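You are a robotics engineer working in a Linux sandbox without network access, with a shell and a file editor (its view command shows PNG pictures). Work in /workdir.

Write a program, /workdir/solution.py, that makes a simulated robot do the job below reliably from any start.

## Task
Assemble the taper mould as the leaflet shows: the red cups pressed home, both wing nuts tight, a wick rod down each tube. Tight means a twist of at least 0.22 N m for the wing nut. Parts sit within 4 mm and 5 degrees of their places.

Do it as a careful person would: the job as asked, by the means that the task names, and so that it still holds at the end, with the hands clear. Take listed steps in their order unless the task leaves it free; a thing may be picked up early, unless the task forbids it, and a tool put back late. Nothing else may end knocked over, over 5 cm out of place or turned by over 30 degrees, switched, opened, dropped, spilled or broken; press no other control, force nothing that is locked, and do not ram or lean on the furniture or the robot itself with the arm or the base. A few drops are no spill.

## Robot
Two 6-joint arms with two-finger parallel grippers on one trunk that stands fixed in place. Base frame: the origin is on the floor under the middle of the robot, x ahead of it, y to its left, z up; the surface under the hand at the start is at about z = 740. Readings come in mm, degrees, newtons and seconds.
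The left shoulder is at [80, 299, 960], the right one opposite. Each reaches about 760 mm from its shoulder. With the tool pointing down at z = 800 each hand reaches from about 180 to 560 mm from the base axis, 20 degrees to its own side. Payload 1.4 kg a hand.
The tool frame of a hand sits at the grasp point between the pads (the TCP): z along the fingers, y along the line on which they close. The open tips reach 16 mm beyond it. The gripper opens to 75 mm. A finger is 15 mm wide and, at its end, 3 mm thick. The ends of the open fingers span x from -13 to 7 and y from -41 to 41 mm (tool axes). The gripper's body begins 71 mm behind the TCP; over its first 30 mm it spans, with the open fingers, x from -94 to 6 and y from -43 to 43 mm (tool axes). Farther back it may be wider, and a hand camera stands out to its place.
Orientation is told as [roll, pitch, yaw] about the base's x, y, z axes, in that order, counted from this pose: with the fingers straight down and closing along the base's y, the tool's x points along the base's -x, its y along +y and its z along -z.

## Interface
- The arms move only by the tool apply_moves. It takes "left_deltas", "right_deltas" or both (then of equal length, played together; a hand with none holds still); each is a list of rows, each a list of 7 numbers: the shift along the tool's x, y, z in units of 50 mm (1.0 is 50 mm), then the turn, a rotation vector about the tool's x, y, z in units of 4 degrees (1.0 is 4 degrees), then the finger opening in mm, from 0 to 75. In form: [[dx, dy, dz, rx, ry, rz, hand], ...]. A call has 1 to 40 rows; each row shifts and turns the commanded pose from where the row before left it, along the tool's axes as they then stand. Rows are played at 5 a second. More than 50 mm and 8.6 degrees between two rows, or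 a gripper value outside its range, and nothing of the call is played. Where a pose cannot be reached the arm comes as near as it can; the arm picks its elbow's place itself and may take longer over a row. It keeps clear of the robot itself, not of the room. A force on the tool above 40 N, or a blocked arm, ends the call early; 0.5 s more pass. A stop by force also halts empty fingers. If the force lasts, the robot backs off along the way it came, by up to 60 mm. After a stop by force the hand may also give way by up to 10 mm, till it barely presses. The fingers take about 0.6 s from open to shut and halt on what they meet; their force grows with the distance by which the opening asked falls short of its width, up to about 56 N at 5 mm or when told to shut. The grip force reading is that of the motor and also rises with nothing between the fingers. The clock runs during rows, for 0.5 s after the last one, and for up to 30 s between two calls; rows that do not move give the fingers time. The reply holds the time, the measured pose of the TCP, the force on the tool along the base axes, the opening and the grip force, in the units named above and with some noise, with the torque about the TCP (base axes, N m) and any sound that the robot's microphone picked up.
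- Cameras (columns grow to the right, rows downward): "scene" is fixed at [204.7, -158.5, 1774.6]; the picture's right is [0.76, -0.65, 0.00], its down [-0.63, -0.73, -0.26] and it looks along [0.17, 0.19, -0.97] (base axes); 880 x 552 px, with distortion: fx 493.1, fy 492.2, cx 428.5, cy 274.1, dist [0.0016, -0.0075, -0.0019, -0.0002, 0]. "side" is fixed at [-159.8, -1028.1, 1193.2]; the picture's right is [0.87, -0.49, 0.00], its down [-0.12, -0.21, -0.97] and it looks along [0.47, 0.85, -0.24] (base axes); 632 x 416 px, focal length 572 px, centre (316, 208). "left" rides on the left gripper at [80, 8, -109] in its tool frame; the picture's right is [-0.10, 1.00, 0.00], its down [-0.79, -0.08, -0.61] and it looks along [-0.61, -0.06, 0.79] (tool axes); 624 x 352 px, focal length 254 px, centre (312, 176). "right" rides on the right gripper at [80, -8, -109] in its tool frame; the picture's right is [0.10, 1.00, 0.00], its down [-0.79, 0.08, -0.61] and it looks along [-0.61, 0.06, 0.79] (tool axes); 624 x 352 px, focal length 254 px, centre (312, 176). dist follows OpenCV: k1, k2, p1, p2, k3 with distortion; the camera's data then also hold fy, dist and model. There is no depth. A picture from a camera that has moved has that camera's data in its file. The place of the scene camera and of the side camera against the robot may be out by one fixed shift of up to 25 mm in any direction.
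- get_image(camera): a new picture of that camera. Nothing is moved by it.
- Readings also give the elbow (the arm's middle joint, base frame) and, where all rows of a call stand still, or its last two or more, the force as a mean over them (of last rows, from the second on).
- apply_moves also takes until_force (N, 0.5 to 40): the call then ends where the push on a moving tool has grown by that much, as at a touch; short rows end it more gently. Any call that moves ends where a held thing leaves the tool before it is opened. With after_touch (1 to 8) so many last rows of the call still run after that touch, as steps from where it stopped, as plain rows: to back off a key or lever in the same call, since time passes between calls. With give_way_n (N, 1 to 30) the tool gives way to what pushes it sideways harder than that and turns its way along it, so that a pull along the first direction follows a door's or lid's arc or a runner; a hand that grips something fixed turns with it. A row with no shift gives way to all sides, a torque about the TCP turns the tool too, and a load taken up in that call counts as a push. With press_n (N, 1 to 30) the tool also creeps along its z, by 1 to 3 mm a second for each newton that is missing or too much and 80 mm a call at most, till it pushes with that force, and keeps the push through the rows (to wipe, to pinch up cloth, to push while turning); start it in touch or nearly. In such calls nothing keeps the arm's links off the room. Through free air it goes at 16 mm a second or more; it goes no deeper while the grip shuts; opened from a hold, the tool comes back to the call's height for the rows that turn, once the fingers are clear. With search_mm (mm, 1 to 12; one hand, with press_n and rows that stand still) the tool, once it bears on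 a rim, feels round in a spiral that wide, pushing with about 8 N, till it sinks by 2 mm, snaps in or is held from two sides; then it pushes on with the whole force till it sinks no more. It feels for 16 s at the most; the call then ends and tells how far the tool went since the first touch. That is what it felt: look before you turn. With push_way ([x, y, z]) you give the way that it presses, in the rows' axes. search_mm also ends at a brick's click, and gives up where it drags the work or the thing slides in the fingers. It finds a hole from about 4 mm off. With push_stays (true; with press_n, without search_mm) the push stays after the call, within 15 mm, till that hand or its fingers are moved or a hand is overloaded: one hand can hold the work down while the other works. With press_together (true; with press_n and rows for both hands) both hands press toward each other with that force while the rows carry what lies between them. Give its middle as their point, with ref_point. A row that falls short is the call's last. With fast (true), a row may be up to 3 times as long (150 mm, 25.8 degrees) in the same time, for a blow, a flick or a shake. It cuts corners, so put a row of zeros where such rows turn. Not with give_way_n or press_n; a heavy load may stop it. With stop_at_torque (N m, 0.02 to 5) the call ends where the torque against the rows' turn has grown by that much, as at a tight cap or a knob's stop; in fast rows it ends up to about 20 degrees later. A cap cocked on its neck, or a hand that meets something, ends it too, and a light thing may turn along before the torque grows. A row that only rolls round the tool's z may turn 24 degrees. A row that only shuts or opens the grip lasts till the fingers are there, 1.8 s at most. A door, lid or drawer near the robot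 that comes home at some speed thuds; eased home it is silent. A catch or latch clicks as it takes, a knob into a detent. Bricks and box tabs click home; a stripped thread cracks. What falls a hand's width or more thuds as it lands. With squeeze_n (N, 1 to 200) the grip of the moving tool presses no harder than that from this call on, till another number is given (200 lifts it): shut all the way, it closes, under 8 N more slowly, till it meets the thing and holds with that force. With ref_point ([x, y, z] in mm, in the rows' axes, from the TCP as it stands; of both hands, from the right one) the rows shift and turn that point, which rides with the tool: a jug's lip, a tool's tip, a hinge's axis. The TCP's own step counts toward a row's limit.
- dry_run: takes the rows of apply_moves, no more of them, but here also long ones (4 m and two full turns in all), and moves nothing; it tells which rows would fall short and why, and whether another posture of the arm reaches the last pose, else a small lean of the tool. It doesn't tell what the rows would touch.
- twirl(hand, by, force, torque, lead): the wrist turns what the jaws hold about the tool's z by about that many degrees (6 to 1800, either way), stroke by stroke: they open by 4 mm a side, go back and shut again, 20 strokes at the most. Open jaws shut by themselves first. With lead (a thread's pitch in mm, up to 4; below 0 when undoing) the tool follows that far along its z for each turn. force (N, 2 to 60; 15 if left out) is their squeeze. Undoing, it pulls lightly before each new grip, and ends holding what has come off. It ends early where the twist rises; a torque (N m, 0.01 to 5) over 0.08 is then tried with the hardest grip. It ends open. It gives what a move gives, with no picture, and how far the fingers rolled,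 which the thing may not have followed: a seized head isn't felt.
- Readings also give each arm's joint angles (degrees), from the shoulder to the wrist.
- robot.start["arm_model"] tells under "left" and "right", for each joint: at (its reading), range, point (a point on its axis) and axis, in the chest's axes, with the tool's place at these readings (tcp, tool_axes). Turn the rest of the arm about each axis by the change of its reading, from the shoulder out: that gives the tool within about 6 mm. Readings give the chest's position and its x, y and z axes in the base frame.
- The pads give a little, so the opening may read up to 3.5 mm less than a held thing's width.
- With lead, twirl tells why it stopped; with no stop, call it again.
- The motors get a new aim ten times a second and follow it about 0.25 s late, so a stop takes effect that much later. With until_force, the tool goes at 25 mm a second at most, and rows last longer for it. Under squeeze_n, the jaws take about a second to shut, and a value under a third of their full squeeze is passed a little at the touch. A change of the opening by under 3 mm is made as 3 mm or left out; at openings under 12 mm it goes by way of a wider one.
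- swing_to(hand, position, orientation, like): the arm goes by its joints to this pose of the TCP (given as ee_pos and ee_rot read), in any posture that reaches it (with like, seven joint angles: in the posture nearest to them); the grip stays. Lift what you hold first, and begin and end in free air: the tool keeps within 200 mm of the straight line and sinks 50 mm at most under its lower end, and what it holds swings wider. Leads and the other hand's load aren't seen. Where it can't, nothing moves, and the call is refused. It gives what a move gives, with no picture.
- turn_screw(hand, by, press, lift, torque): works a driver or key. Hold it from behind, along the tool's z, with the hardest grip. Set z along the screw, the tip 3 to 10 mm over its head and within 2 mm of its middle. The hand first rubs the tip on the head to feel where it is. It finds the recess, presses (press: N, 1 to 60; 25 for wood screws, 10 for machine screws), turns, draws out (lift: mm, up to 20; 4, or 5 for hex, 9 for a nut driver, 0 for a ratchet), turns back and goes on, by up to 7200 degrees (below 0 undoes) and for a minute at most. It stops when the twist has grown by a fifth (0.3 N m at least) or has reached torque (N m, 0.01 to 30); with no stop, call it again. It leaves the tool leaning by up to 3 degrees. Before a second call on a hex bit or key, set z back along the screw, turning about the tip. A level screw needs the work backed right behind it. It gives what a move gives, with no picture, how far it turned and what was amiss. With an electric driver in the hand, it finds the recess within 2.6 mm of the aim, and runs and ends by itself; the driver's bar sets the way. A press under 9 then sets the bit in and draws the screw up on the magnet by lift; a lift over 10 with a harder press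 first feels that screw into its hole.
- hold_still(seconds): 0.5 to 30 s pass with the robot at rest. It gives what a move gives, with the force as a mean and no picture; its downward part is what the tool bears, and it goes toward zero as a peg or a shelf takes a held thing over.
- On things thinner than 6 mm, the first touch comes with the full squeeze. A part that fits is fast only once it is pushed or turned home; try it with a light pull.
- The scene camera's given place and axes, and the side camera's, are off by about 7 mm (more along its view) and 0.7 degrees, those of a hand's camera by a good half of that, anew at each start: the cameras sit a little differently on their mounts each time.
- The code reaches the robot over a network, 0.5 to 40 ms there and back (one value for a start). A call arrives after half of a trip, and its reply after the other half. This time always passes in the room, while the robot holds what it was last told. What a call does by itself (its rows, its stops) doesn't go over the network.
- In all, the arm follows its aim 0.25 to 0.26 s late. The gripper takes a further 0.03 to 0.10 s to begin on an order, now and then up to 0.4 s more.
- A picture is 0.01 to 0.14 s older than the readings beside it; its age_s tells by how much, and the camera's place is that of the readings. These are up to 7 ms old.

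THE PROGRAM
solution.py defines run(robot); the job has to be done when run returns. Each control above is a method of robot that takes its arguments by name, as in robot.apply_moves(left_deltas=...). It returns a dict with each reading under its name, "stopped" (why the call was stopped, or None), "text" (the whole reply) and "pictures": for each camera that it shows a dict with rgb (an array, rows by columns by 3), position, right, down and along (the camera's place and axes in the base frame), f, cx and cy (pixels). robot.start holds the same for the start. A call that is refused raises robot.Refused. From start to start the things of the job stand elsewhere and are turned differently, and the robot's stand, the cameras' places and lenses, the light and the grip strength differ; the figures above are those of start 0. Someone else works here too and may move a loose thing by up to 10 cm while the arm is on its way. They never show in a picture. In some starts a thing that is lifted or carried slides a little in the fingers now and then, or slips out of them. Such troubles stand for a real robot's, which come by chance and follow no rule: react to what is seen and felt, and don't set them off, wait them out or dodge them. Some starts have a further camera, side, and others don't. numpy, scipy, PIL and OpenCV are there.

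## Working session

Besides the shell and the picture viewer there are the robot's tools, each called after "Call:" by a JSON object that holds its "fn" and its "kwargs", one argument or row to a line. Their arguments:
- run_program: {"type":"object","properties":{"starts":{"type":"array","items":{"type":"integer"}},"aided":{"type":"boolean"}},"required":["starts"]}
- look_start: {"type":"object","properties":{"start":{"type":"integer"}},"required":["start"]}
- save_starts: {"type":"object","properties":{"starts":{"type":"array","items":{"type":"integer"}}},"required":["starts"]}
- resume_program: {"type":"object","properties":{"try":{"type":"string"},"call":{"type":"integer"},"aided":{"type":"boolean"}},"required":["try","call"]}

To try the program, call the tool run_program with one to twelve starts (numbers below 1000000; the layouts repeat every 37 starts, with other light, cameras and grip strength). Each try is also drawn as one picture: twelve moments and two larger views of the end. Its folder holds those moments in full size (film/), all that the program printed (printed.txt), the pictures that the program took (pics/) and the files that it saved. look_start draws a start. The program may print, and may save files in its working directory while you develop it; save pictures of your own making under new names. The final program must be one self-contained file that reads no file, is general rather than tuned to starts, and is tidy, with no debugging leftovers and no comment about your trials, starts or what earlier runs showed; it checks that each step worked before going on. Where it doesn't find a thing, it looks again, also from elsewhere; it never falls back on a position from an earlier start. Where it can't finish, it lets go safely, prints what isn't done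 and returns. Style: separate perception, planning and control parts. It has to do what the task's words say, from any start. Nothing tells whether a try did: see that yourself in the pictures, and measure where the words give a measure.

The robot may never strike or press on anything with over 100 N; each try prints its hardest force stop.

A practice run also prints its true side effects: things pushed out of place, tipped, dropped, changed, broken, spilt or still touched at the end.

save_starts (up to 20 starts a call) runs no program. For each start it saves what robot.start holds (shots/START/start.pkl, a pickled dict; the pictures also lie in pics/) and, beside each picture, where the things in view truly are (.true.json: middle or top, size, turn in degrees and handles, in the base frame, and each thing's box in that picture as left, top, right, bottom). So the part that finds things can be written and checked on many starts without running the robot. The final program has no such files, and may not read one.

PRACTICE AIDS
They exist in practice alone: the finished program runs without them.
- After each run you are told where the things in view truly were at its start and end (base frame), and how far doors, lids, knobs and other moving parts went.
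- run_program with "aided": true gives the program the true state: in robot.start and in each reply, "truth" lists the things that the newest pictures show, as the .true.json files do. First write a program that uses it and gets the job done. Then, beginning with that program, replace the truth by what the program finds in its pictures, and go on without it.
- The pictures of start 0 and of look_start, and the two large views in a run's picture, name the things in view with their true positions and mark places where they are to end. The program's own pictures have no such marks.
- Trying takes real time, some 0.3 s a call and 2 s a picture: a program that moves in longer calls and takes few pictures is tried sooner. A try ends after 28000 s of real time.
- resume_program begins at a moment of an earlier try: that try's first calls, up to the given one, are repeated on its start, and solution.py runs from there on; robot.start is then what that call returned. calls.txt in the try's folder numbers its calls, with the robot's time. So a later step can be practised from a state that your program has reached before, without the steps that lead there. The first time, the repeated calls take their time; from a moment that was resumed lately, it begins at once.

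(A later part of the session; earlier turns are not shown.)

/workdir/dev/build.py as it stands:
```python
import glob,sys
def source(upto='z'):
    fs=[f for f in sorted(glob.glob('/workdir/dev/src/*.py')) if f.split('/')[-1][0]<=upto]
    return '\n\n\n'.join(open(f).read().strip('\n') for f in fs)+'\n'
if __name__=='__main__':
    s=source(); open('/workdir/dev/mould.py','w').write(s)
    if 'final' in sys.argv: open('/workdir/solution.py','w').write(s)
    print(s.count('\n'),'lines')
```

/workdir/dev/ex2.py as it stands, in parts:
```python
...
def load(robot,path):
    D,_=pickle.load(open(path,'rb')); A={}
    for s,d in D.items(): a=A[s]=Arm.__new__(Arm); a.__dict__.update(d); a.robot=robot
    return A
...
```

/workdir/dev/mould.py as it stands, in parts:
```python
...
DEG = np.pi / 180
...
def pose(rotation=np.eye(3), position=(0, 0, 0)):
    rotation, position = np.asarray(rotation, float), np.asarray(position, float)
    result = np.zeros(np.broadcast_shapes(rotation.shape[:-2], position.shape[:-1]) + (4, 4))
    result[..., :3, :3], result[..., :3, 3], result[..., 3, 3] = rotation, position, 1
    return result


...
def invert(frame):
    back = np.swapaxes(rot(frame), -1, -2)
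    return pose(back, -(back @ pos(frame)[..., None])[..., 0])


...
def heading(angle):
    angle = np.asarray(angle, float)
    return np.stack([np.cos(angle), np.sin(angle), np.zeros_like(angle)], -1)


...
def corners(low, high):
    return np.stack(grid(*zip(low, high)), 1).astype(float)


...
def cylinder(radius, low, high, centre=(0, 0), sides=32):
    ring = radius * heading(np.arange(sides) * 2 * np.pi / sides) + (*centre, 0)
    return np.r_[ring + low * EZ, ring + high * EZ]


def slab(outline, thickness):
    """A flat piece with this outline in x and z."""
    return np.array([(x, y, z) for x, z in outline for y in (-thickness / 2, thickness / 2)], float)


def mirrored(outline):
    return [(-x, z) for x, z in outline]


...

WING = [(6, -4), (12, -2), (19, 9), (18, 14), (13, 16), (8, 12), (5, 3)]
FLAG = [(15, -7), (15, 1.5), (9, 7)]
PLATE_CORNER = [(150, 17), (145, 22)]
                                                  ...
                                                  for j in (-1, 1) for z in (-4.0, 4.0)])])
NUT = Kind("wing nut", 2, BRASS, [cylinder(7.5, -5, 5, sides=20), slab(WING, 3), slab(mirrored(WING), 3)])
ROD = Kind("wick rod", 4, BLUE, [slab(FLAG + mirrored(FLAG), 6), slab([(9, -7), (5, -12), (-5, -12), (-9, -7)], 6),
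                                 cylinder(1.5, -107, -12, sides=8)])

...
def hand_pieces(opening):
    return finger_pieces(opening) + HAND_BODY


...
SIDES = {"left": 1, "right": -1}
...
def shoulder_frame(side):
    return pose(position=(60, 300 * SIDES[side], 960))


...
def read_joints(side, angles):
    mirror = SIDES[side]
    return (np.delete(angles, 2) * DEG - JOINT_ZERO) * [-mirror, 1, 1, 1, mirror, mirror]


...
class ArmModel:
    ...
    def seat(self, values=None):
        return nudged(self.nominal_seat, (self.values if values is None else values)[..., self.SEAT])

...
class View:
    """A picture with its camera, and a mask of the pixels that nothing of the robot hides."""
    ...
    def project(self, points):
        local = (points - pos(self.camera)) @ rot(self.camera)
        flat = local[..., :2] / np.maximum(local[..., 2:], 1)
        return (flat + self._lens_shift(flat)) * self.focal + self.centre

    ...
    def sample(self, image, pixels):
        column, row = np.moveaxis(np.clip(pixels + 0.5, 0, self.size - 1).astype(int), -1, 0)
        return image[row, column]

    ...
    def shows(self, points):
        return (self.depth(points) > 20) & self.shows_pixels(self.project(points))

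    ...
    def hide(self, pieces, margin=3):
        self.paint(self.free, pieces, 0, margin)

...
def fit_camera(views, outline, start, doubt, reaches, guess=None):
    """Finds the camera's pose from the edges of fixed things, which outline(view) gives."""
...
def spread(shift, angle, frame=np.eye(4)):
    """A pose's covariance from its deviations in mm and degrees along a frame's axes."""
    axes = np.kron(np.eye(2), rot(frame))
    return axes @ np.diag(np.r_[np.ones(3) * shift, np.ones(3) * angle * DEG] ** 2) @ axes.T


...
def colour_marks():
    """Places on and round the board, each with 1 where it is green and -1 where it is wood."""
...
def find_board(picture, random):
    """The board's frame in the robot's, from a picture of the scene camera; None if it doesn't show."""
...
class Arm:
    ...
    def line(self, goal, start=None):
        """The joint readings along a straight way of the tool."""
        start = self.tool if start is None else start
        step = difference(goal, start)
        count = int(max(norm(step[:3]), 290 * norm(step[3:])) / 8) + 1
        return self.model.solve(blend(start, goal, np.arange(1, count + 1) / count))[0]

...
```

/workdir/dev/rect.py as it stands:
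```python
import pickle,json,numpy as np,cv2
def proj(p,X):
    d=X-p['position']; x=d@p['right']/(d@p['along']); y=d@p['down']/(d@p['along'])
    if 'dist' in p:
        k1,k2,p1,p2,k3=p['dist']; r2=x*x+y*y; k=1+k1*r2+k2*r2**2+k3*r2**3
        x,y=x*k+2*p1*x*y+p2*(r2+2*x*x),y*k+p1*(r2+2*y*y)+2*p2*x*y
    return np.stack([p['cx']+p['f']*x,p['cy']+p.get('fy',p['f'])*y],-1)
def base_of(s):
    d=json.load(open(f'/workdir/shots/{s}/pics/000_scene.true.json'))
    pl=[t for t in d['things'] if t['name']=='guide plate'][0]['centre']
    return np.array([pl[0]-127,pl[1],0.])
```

View /workdir/tmp/f.png

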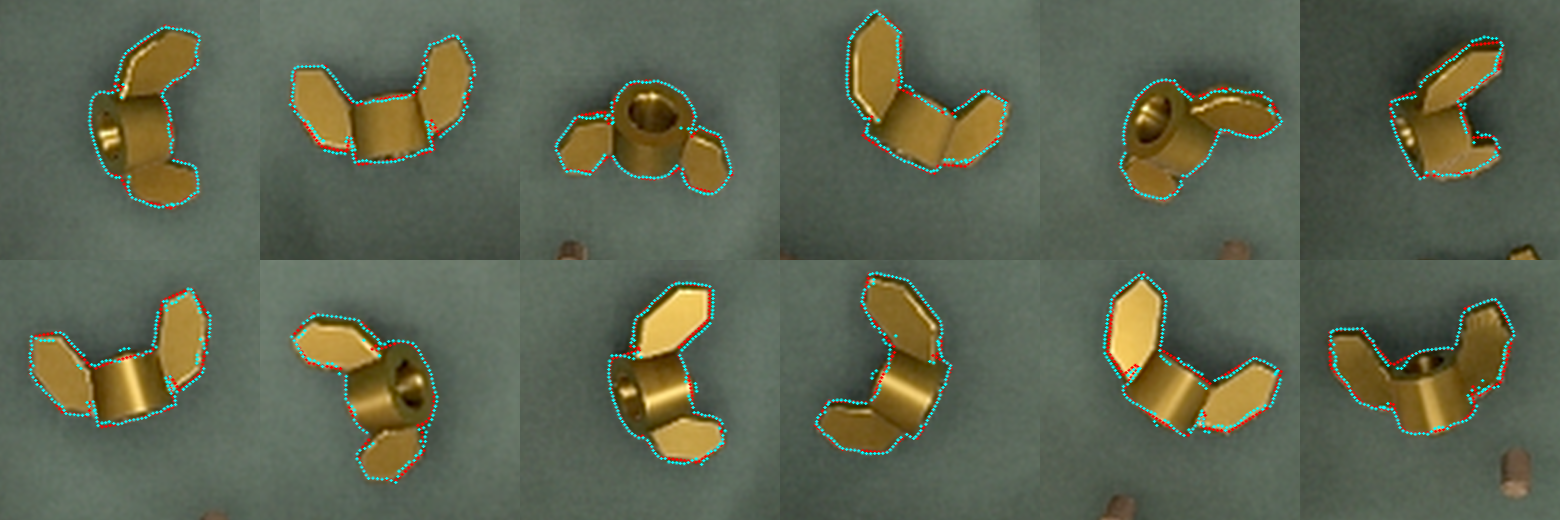

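```bash
cd /workdir; python3 - <<'E'
p='/workdir/dev/src/b_shapes.py'; s=open(p).read()
s=s.replace("WING = [(6, -4), (12, -2), (19, 9), (18, 14), (13, 16), (8, 12), (5, 3)]","WING = [(8, -3.3), (15, -0.4), (19.1, 8.8), (17, 15.7), (11.1, 15), (7, 6.5)]")
s=s.replace("FLAG = [(15, -7), (15, 1.5), (9, 7)]","FLAG, FLAG_TAB = [(14.9, -7), (14.9, 4.6), (9, 10.65)], [(10.6, -7), (4.9, -14.3)]")
s=s.replace("[cylinder(7.5, -5, 5, sides=20), slab(WING, 3), slab(mirrored(WING), 3)]","[cylinder(8.25, -5.3, 5.3, sides=20), slab(WING, 1.8), slab(mirrored(WING), 1.8)]")
s=s.replace("""[slab(FLAG + mirrored(FLAG), 6), slab([(9, -7), (5, -12), (-5, -12), (-9, -7)], 6),
                                 cylinder(1.5, -107, -12, sides=8)]""","""[slab(FLAG + mirrored(FLAG), 5.5), slab(FLAG_TAB + mirrored(FLAG_TAB), 5),
                                 cylinder(1.5, -103.3, -14, sides=8)]""")
open(p,'w').write(s)
E
python3 dev/build.py; cat > tmp/v.py <<'E'
import sys;sys.path.insert(0,'/workdir/dev')
import pickle
from mould import *
from rect import base_of
ims=[]
def box(im,v,lo,hi,col,k):
    c=corners(lo,hi)
    for i in range(8):
        for j in range(i):
            if (c[i]!=c[j]).sum()==1:
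                u=(v.project(np.linspace(c[i],c[j],2))+.5)*k; cv2.line(im,tuple(u[0].astype(int).tolist()),tuple(u[1].astype(int).tolist()),col,1)
for s in range(37):
    st=pickle.load(open(f'shots/{s}/start.pkl','rb'))
    if 'side' in st['pictures'] and len(ims)<4 and base_of(s)[0]<470:
        for c in('side','scene'):
            v=View(st['pictures'][c]); k=800/v.size[0]; im=cv2.resize((255*(v.rgb/255)**.6).astype('u1'),None,fx=k,fy=k)
            box(im,v,(-100,-400,860),(130,400,893),(255,0,0),k); ims.append(im[:500])
cv2.imwrite('/workdir/tmp/f.png',np.vstack([np.hstack(ims[i:i+2]) for i in(0,2)])[...,::-1])
E
python3 tmp/v.py
```

```text
852 lines
```

View /workdir/tmp/f.png

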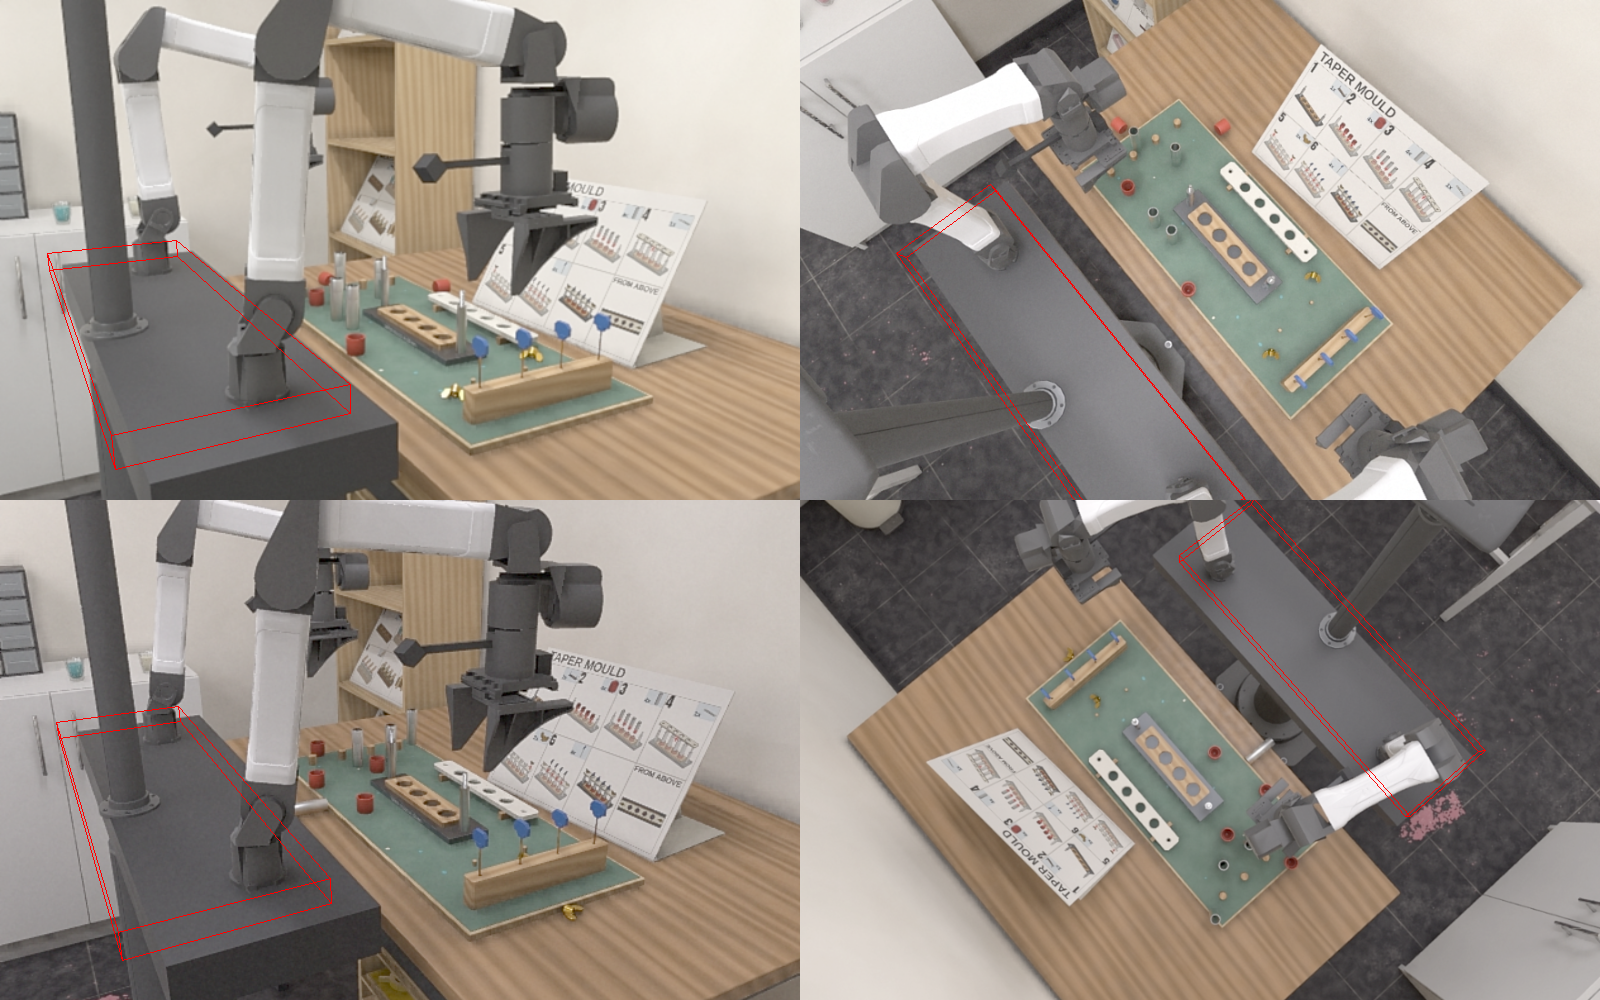

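```bash
cd /workdir
cat > dev/data.py <<'E'
"""Labelled views for offline checks: [(start, view, truth things in board frame)]"""
import sys;sys.path.insert(0,'/workdir/dev')
import pickle,json,os
from mould import *
from rect import base_of
def truth(s):
    b=base_of(s); return [dict(t,c=np.array(t['centre'])-b) for t in json.load(open(f'/workdir/shots/{s}/pics/000_scene.true.json'))['things']]
def scene_views():
    rng=np.random.default_rng(0); out=[]
    for s in range(37):
        st=pickle.load(open(f'/workdir/shots/{s}/start.pkl','rb')); B=find_board(st['pictures']['scene'],rng)
        v=View(st['pictures']['scene'],invert(B)); f=fit_camera([v],board_edges,v.camera,spread(20,1.2),(10,6,3,3)); v.camera=f.frame; v.B=B
        v.arms=[invert(B)@shoulder_frame(a) for a in SIDES]; v.q=[read_joints(a,np.array(st[a+'_joint angles'])) for a in SIDES]; out.append((s,v))
    return out
def hand_views():
    import vis0
    g,L=pickle.load(open('/workdir/tmp/loc4.pkl','rb')); M=pickle.load(open('/workdir/tmp/models4.pkl','rb')); out=[]
    for s,side,r,v0 in L[::2]:
        if v0.n_in<.6*v0.n_all or v0.n_in<100: continue
        v=View(r['pic']); v.camera=M[s,side].seat(); v.hide(hand_pieces(75),5); v.camera=pose(v0.R,v0.t-base_of(s)); out.append((s,v))
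    return out
E
cat > tmp/v.py <<'E'
import sys;sys.path.insert(0,'/workdir/dev')
from data import *
sys.path.insert(0,'/workdir/dev'); import plot
im=np.full((900,1500,3),255,'u1')
def put(P,col,panel):
    for a,b in P:
        x,y=(int((a+.8)*220),int(450-(b-.3)*260)) if panel==0 else (int(800+(a+1.5)*180),int(450-(b-.3)*260))
        cv2.circle(im,(x,y),1,col,-1)
rng=np.random.default_rng(0); P,sg=colour_marks()
for s,v in scene_views()+hand_views():
    L=np.log(cv2.GaussianBlur(v.rgb,(0,0),.7)+np.float32(12)); ok=v.shows(P)
    if (ok&(sg==1)).sum()<20: continue
    L=L-np.median(v.sample(L,v.project(P[ok&(sg==1)])),0); F=np.stack([L[...,0]-L[...,1],L[...,1]-L[...,2],L[...,2]],-1)
    def pts(X,col,n=6):
        X=X[v.shows(X)]; X=X[rng.permutation(len(X))[:n]]; f=v.sample(F,v.project(X)); put(f[:,:2],col,0); put(f[:,[2,0]],col,1)
    pts(P[sg==1],(0,160,0)); pts(P[sg==-1],(60,110,160)); pts(P[sg==-2],(0,170,255))
    for t in truth(s):
        c=t['c']; j=rng.normal(size=(2,3))
        if 'cup' in t['name']: pts(c+j*5,(0,0,255))
        if 'nut' in t['name']: pts(c+j*2+[0,0,3],(0,220,220))
        if 'rod' in t['name']: pts(c+[0,0,48]+j*1,(255,0,0))
        if 'plate' in t['name']: pts(c+[[0,112,4],[0,-112,4]],(200,200,200))
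        if 'tube' in t['name'] and t['tilt']>45: pts(c+np.outer(rng.uniform(-35,35,12),heading((t['yaw']+90)*DEG))+rng.normal(size=(12,3))*2,(255,0,255),12)
for a in np.arange(-.5,2.1,.5): cv2.putText(im,str(a),(int((a+.8)*220)-10,890),0,.5,(0,0,0))
for a in np.arange(-1,2.1,.5): cv2.putText(im,str(a),(int(800+(a+1.5)*180)-10,890),0,.5,(0,0,0)); cv2.putText(im,str(a),(2,int(450-(a-.3)*260)+4),0,.5,(0,0,0)); cv2.putText(im,str(a),(770,int(450-(a-.3)*260)+4),0,.5,(0,0,0))
cv2.imwrite('/workdir/tmp/f.png',im)
E
python3 tmp/v.py
```

```text
(no output)
```

View /workdir/tmp/f.png

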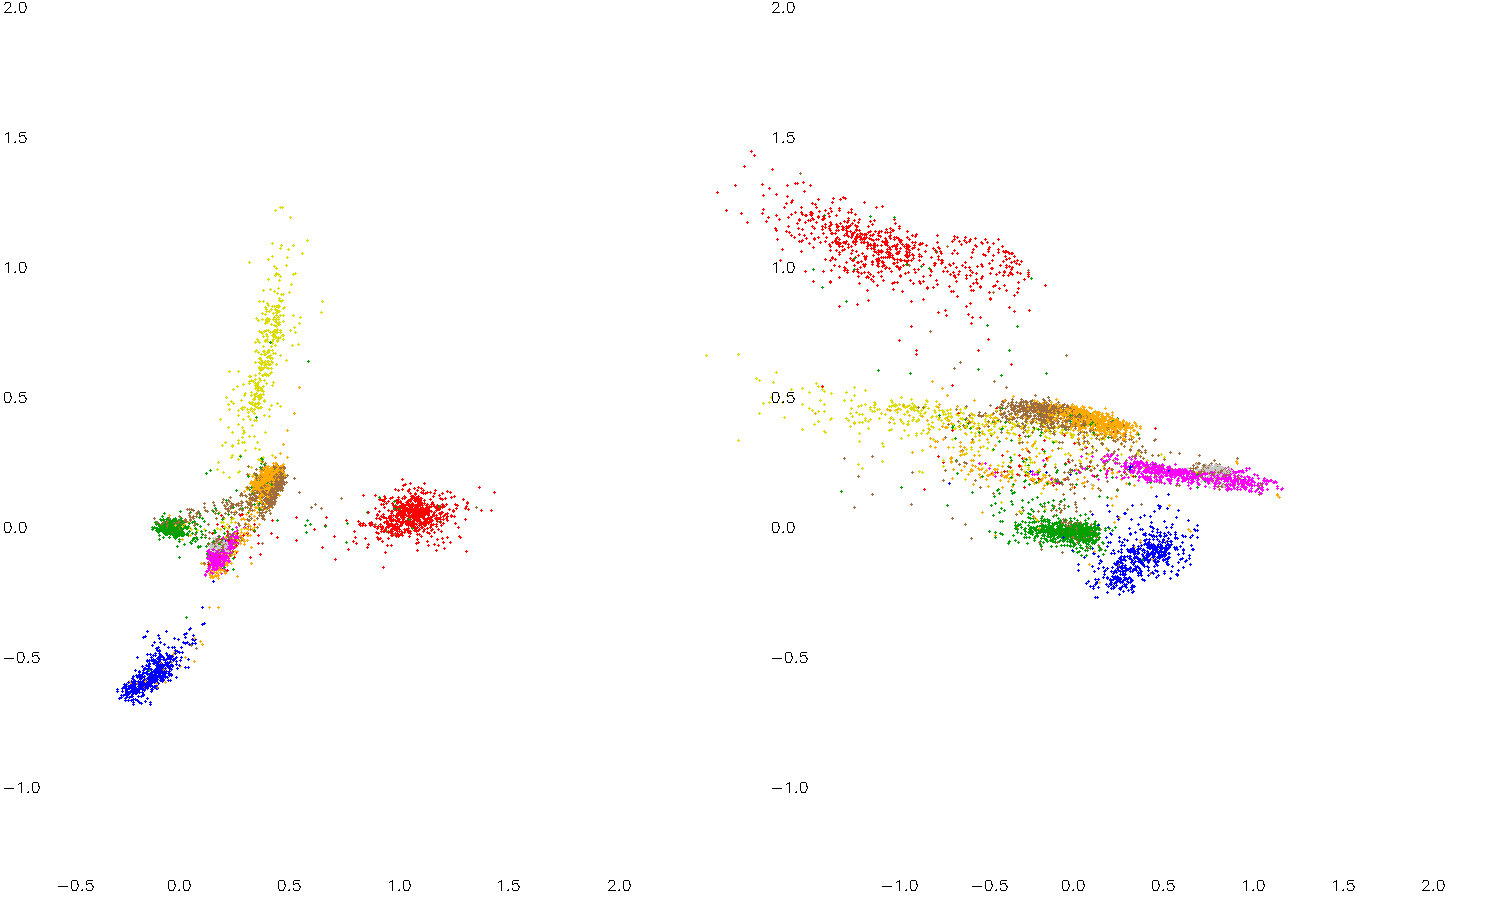

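```bash
cd /workdir; ls dev dev/src; wc -l dev/src/*
```

```text
dev:
__pycache__
build.py
data.py
ex.py
ex2.py
kin0.py
mould.py
plot.py
rect.py
src
t1.py
t10.py
t11.py
t12.py
t2.py
t3.py
t4.py
t5.py
t6.py
t7.py
t8.py
t9.py
vis0.py

dev/src:
a_geometry.py
b_shapes.py
c_kinematics.py
d_edges.py
e_board.py
m_arm.py
  125 dev/src/a_geometry.py
   84 dev/src/b_shapes.py
  163 dev/src/c_kinematics.py
  220 dev/src/d_edges.py
  114 dev/src/e_board.py
  140 dev/src/m_arm.py
  846 total
```

```bash
cd /workdir; cat dev/src/a_geometry.py dev/src/b_shapes.py dev/src/c_kinematics.py
```

```text
"""Assembles the taper mould: cups, tubes, guide plate, wing nuts, wick rods, in the leaflet's order.

The parts of this file: geometry, kinematics, perception, planning, control, and the job itself.
Lengths are in mm and angles in radians. Unless a name says otherwise, places are told in the board's
frame: the origin lies under the middle of the mould base, y runs along the mould and z is the height
above the floor. A pose is a 4 x 4 matrix.
"""
from dataclasses import dataclass, field

import cv2
import numpy as np
from scipy.spatial import ConvexHull
from scipy.spatial.transform import Rotation

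# ======================================================================================================
# Geometry
# ======================================================================================================

DEG = np.pi / 180
EX, EY, EZ = np.eye(3)


def norm(v):
    return np.linalg.norm(v, axis=-1)


def unit(v):
    v = np.asarray(v, float)
    return v / (norm(v)[..., None] + 1e-12)


def angle_between(a, b):
    return np.arccos(np.clip((unit(a) * unit(b)).sum(-1), -1, 1))


def wrap(angle, period=2 * np.pi):
    return (angle + period / 2) % period - period / 2


def turn(vector):
    """Rotation matrices of rotation vectors."""
    vector = np.array(vector, float)
    return Rotation.from_rotvec(vector.reshape(-1, 3)).as_matrix().reshape(vector.shape[:-1] + (3, 3))


def turn_vector(matrix):
    return Rotation.from_matrix(np.array(matrix).reshape(-1, 3, 3)).as_rotvec().reshape(matrix.shape[:-2] + (3,))


def about(axis, angle):
    return turn(np.asarray(angle, float)[..., None] * axis)


def pose(rotation=np.eye(3), position=(0, 0, 0)):
    rotation, position = np.asarray(rotation, float), np.asarray(position, float)
    result = np.zeros(np.broadcast_shapes(rotation.shape[:-2], position.shape[:-1]) + (4, 4))
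    result[..., :3, :3], result[..., :3, 3], result[..., 3, 3] = rotation, position, 1
    return result


def rot(frame):
    return frame[..., :3, :3]


def pos(frame):
    return frame[..., :3, 3]


def axis_of(frame):
    return frame[..., :3, 2]


def invert(frame):
    back = np.swapaxes(rot(frame), -1, -2)
    return pose(back, -(back @ pos(frame)[..., None])[..., 0])


def carry(frame, points):
    """Points given in a frame, told in the frame's parent."""
    points = np.asarray(points, float)
    if points.ndim == 1:
        return rot(frame) @ points + pos(frame)
    return points @ np.swapaxes(rot(frame), -1, -2) + pos(frame)[..., None, :]


def shifted(frame, shift):
    return pose(rot(frame), pos(frame) + shift)


def nudged(frame, step):
    """A frame shifted by step[:3] and turned about its own origin by step[3:], along the parent's axes."""
    return pose(turn(step[..., 3:]) @ rot(frame), pos(frame) + step[..., :3])


def difference(a, b):
    """The step that nudges frame b onto frame a."""
    return np.concatenate([pos(a) - pos(b), turn_vector(rot(a) @ np.swapaxes(rot(b), -1, -2))], -1)


def blend(a, b, share):
    return nudged(a, np.asarray(share, float)[..., None] * difference(b, a))


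def swing(a, b):
    """The shortest rotation that takes direction a to direction b."""
    normal = np.cross(unit(a), unit(b))
    if norm(normal) < 1e-9:
        normal = np.cross(a, EX if abs(unit(a)[0]) < 0.9 else EY)
    return turn(unit(normal) * angle_between(a, b))


def heading(angle):
    angle = np.asarray(angle, float)
    return np.stack([np.cos(angle), np.sin(angle), np.zeros_like(angle)], -1)


def grid(*axes):
    """All combinations of the values, as one flat array for each axis."""
    return [a.ravel() for a in np.meshgrid(*axes, indexing="ij")]


def corners(low, high):
    return np.stack(grid(*zip(low, high)), 1).astype(float)


# ======================================================================================================
# Shapes: the board, the parts and the hand, as convex pieces given by their vertices
# ======================================================================================================


def cylinder(radius, low, high, centre=(0, 0), sides=32):
    ring = radius * heading(np.arange(sides) * 2 * np.pi / sides) + (*centre, 0)
    return np.r_[ring + low * EZ, ring + high * EZ]


def slab(outline, thickness):
    """A flat piece with this outline in x and z."""
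    return np.array([(x, y, z) for x, z in outline for y in (-thickness / 2, thickness / 2)], float)


def mirrored(outline):
    return [(-x, z) for x, z in outline]


TABLE_TOP, MAT_TOP, BASE_TOP, BLOCK_TOP, POST_TOP, STUD_TOP = 740.0, 753.0, 767.0, 777.0, 845.0, 871.0
SOCKETS, STUDS = (-78.0, -26.0, 26.0, 78.0), (-132.0, 132.0)
BOARD = corners((-150, -380, TABLE_TOP), (170, 380, MAT_TOP))
MAT = corners((-145, -375, TABLE_TOP), (165, 375, MAT_TOP - 0.8))
BASE = corners((-39.6, -149.6, MAT_TOP), (39.6, 149.6, BASE_TOP - 0.8))
BLOCK = corners((-28, -110, BASE_TOP), (28, 110, BLOCK_TOP))
RACK = corners((-114.7, -333, MAT_TOP), (129.7, -307, 798))
RESTS = [corners((94, y - 5, MAT_TOP), (160, y + 5, 767)) for y in (-102, 102)]
PEGS = [(x, 320, 8.5, 772) for x in (-95, -25, 45, 115)] + [(x, -225, 3, 762) for x in (-39, 59)]
POSTS = [cylinder(radius, BASE_TOP, top, (0, y), 12) for y in STUDS for radius, top in ((8, POST_TOP), (4, STUD_TOP))]

# Colour contrasts: weights of log R, G, B whose sum is lower on the thing than round it.
GREEN, OFF_GREEN, RED, BLUE = (2, -2, 0), (-1, 2, -1), (-1, 1, 0), (1, 0, -1)
BRASS, WOOD, DARK, BRIGHT = (-0.5, -0.5, 1), (-2, 2, 0), (0.4, 0.4, 0.4), (0, 0, -0.8)
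LIT_WOOD, HOLE_IN_WOOD = (-0.8, 0, 0), (0.8, 0, 0)


@dataclass(eq=False)
class Kind:
    """A kind of part. Its z is the axis that points up in the finished mould."""

    name: str
    count: int
    colour: tuple
    pieces: list

    def __post_init__(self):
        self.vertices = np.concatenate(self.pieces)
        self.radius = norm(self.vertices).max()


WING = [(8, -3.3), (15, -0.4), (19.1, 8.8), (17, 15.7), (11.1, 15), (7, 6.5)]
FLAG, FLAG_TAB = [(14.9, -7), (14.9, 4.6), (9, 10.65)], [(10.6, -7), (4.9, -14.3)]
PLATE_CORNER = [(150, 17), (145, 22)]

CUP = Kind("cup", 4, RED, [cylinder(16, -15, 15)])
TUBE = Kind("tube", 4, BRIGHT, [cylinder(12, -41, 41)])
PLATE = Kind("guide plate", 1, BRIGHT, [np.array([(i * x, j * y, z) for x, y in PLATE_CORNER for i in (-1, 1)
                                                  for j in (-1, 1) for z in (-4.0, 4.0)])])
NUT = Kind("wing nut", 2, BRASS, [cylinder(8.25, -5.3, 5.3, sides=20), slab(WING, 1.8), slab(mirrored(WING), 1.8)])
ROD = Kind("wick rod", 4, BLUE, [slab(FLAG + mirrored(FLAG), 5.5), slab(FLAG_TAB + mirrored(FLAG_TAB), 5),
                                 cylinder(1.5, -103.3, -14, sides=8)])

# A finger by its levels from the tip on: z, the x of its back, its thickness. Its front is flat.
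FINGER_LEVELS = ((16, -3, 2.5), (12.5, -7.5, 3), (-12, -30, 7.5), (-50, -64, 25), (-71, -88, 25))
FINGER_FRONT = 6.0
FINGER_OUTLINE = np.array([(6.18, 21.56, -46), (6.09, 7.54, -12.35), (5.8, 2.94, 14.57), (5.3, 0.35, 16.48),
                           (-7.43, -0.46, 12.56), (-44.06, 1.66, -28)])
HAND_BODY = [corners((-94, -43, -90), (6, 43, -68)), cylinder(32, -196, -90, (-44, 0), 10)]
WIDE_OPEN = 75.0


def finger_pieces(opening):
    return [np.array([(x, side * (opening / 2 + y), z) for z, back, thickness in levels
                      for x in (back, FINGER_FRONT) for y in (0, thickness)])
            for side in (1, -1) for levels in (FINGER_LEVELS[:3], FINGER_LEVELS[2:])]


def hand_pieces(opening):
    return finger_pieces(opening) + HAND_BODY


def camera_pieces(seat):
    housing = carry(seat, corners((-14, -14, -26), (14, 14, 1)))
    return [housing, np.r_[corners((-20, -7, -124), (-18, 7, -108)), carry(seat, corners((-7, 0, -26), (7, 8, -12)))]]
# ======================================================================================================
# Kinematics
# ======================================================================================================
# Joints are counted alike for both arms: azimuth, shoulder, elbow, wrist pitch, wrist lean, roll. At zero
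# the upper arm stands upright, the forearm points ahead and the fingers point down.

SIDES = {"left": 1, "right": -1}
SHOULDER_OFFSET, UPPER_ARM, FOREARM, WRIST_LINK = 20.0, 264.0, 252.24, 74.0
WRIST_TO_TCP = np.array([44.0, 0.0, 166.3])
FINGERS_DOWN = np.diag([-1.0, 1.0, -1.0])
JOINT_ZERO = np.array([0, 0, 103.76, 76.24, 90, 0]) * DEG
JOINT_LOW = np.array([-148, -88, 2, -88, 2, -118]) * DEG - JOINT_ZERO
JOINT_HIGH = np.array([148, 118, 175, 88, 178, 118]) * DEG - JOINT_ZERO
LINK_WEIGHTS = np.array([1.4, 1.0, 0.45, 0.4, 0.7]) * 9.81e-3


def shoulder_frame(side):
    return pose(position=(60, 300 * SIDES[side], 960))


def read_pose(position, angles):
    return pose(Rotation.from_euler("xyz", angles, degrees=True).as_matrix() @ FINGERS_DOWN, position)


def pose_angles(frame):
    return Rotation.from_matrix(rot(frame) @ FINGERS_DOWN).as_euler("xyz", degrees=True)


def read_joints(side, angles):
    mirror = SIDES[side]
    return (np.delete(angles, 2) * DEG - JOINT_ZERO) * [-mirror, 1, 1, 1, mirror, mirror]


def chain(joints):
    """Points and axes of the six joints, and the tool's pose, in the shoulder's frame."""
    azimuth, shoulder, elbow, pitch, lean, roll = np.moveaxis(joints, -1, 0)
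    plane = about(EZ, azimuth)
    upper, fore, link = (plane @ about(EY, a) for a in (shoulder, shoulder + elbow, shoulder + elbow + pitch))
    tool = link @ about(EX, lean) @ about(EZ, roll) @ FINGERS_DOWN
    points = np.cumsum([0 * plane[..., 0], SHOULDER_OFFSET * plane[..., 0], UPPER_ARM * upper[..., 2],
                        FOREARM * fore[..., 0], -WRIST_LINK * link[..., 2], 0 * plane[..., 0]], 0)
    axes = [plane[..., 2], plane[..., 1], plane[..., 1], plane[..., 1], link[..., 0], -tool[..., 2]]
    return np.moveaxis(points, 0, -2), np.stack(axes, -2), pose(tool, points[-1] + tool @ WRIST_TO_TCP)


def forward(joints):
    return chain(joints)[2]


def inverse(tool):
    """Joints for tool poses in the shoulder's frame, and how much farther the arm could stretch."""
    wrist = pos(tool) - rot(tool) @ WRIST_TO_TCP
    azimuth = np.arctan2(wrist[..., 1], wrist[..., 0])
    m = about(EZ, -azimuth) @ rot(tool) @ FINGERS_DOWN
    pitch = np.arctan2(m[..., 0, 2], m[..., 2, 2])
    out = norm(wrist[..., :2]) - SHOULDER_OFFSET + WRIST_LINK * np.sin(pitch)
    up = wrist[..., 2] + WRIST_LINK * np.cos(pitch)
    span = np.hypot(out, up)
    bend = np.arccos(np.clip((span ** 2 - UPPER_ARM ** 2 - FOREARM ** 2) / (2 * UPPER_ARM * FOREARM), -1, 1))
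    shoulder = np.arctan2(out, up) - np.arctan2(FOREARM * np.sin(bend), UPPER_ARM + FOREARM * np.cos(bend))
    elbow = bend - np.pi / 2
    joints = [azimuth, shoulder, elbow, pitch - shoulder - elbow, -np.arcsin(np.clip(m[..., 1, 2], -1, 1)),
              np.arctan2(m[..., 1, 0], m[..., 1, 1])]
    return np.stack(joints, -1), UPPER_ARM + FOREARM - span


def jacobian(joints, point=(0, 0, 0)):
    """Shift of a point that rides with the tool, and the tool's turn, for each joint (6 x 6)."""
    points, axes, tool = chain(joints)
    lever = carry(tool, point)[..., None, :] - points
    return np.swapaxes(np.concatenate([np.cross(axes, lever), axes], -1), -1, -2)


def gravity_torques(joints):
    """The torque in N m that the arm's own weight puts on each joint."""
    points, axes, tool = chain(joints)
    hand = points[..., 4:5, :] + (rot(tool) @ (5, 0, 70))[..., None, :]
    centres = np.concatenate([(points[..., 1:4, :] + points[..., 2:5, :]) / 2, points[..., 4:5, :], hand], -2)
    beyond = np.arange(5) >= np.array([0, 0, 1, 2, 4, 4])[:, None]
    levers = ((centres[..., None, :, :] - points[..., None, :]) * (beyond * LINK_WEIGHTS)[..., None]).sum(-2)
    return (np.cross(levers, -EZ) * axes).sum(-1)


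class ArmModel:
    """Where an arm and its camera truly are for given readings; learnt from sightings of the board.

    The unknowns are the shoulder's pose, the joints' offsets, their sag under the arm's weight, their play
    (which takes the side of the last motion), and the camera's seat on the hand.
    """

    BASE, OFFSET, SAG, PLAY, SEAT = (slice(i, i + 6) for i in range(0, 30, 6))
    EXPECTED = np.r_[0, 0, 0, np.r_[0, -0.8, 0, np.zeros(6), 0, 0.04, 0.03, 0.5, 0.15, 0.05,
                                    -0.16, -0.045, -0.02, -0.015, -0.05, -0.04] * DEG, np.zeros(6)]
    SPREAD = np.r_[18, 18, 8, np.r_[0.6, 0.6, 1.0, 1.5, 1.0, 1.0, 2.5, 2.5, 3.0, 0.01, 0.04, 0.04, 0.25, 0.3, 0.3,
                                    0.03, 0.02, 0.03, 0.03, 0.03, 0.04] * DEG, 4, 4, 4, np.full(3, 0.45 * DEG)]
    UNEXPLAINED = np.diag(np.r_[np.full(3, 0.35), np.full(3, 0.06 * DEG)] ** 2)

    def __init__(self, shoulder, camera_seat):
        self.nominal_shoulder, self.nominal_seat = shoulder, camera_seat
        self.values, self.covariance = self.EXPECTED.copy(), np.diag(self.SPREAD ** 2)
        self.sightings, self.seat_sightings = [], []

    def shoulder(self, values=None):
        return nudged(self.nominal_shoulder, (self.values if values is None else values)[..., self.BASE])

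    def seat(self, values=None):
        return nudged(self.nominal_seat, (self.values if values is None else values)[..., self.SEAT])

    def joint_errors(self, joints, sides, values=None):
        v = self.values if values is None else values
        return v[..., self.OFFSET] + v[..., self.SAG] * gravity_torques(joints) + v[..., self.PLAY] * sides

    def tool(self, joints, sides=0.0, values=None):
        return self.shoulder(values) @ forward(joints + self.joint_errors(joints, sides, values))

    def camera(self, joints, sides, values=None):
        return self.tool(joints, sides, values) @ self.seat(values)

    def solve(self, tool):
        """The joint readings at which the tool truly has these poses, and the stretch that is left."""
        joints, stretch = inverse(invert(self.shoulder()) @ tool)
        return joints - self.joint_errors(joints, 0.0), stretch

    def _camera_slopes(self, joints, sides):
        steps = np.diag(self.SPREAD * 1e-3)
        moved = self.camera(joints[..., None, :], sides[..., None, :], self.values + steps)
        change = difference(moved, self.camera(joints, sides)[..., None, :, :]) / np.diag(steps)[:, None]
        return np.swapaxes(change, -1, -2)

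    def camera_doubt(self, joints, sides):
        slopes = self._camera_slopes(joints, sides)
        return slopes @ self.covariance @ slopes.T + self.UNEXPLAINED

    def learn_seat(self, seat, information):
        self.seat_sightings.append((seat, information))
        self._refit()

    def learn(self, joints, sides, camera, information):
        weight = np.linalg.solve(np.eye(6) + information @ self.UNEXPLAINED, information)
        self.sightings.append((joints, sides, camera, weight))
        del self.sightings[12:-48]
        self._refit()

    def _refit(self):
        for _ in range(3):
            normal = np.diag(self.SPREAD ** -2.0)
            pull = normal @ (self.EXPECTED - self.values)
            for seat, information in self.seat_sightings:
                weight = information / len(self.seat_sightings)
                normal[self.SEAT, self.SEAT] += weight
                pull[self.SEAT] += weight @ difference(seat, self.seat())
            if self.sightings:
                joints, sides, cameras, weights = map(np.array, zip(*self.sightings))
                slopes, errors = self._camera_slopes(joints, sides), difference(cameras, self.camera(joints, sides))
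                misfit = np.einsum("ni,nij,nj->n", errors, weights, errors)
                weights = weights / (1 + misfit / (20 + 3 * np.median(misfit)))[:, None, None]
                weighted = np.swapaxes(slopes, 1, 2) @ weights
                normal += (weighted @ slopes).sum(0)
                pull += (weighted @ errors[..., None]).sum(0)[:, 0]
            self.covariance = np.linalg.inv(normal)
            self.values = self.values + self.covariance @ pull
```

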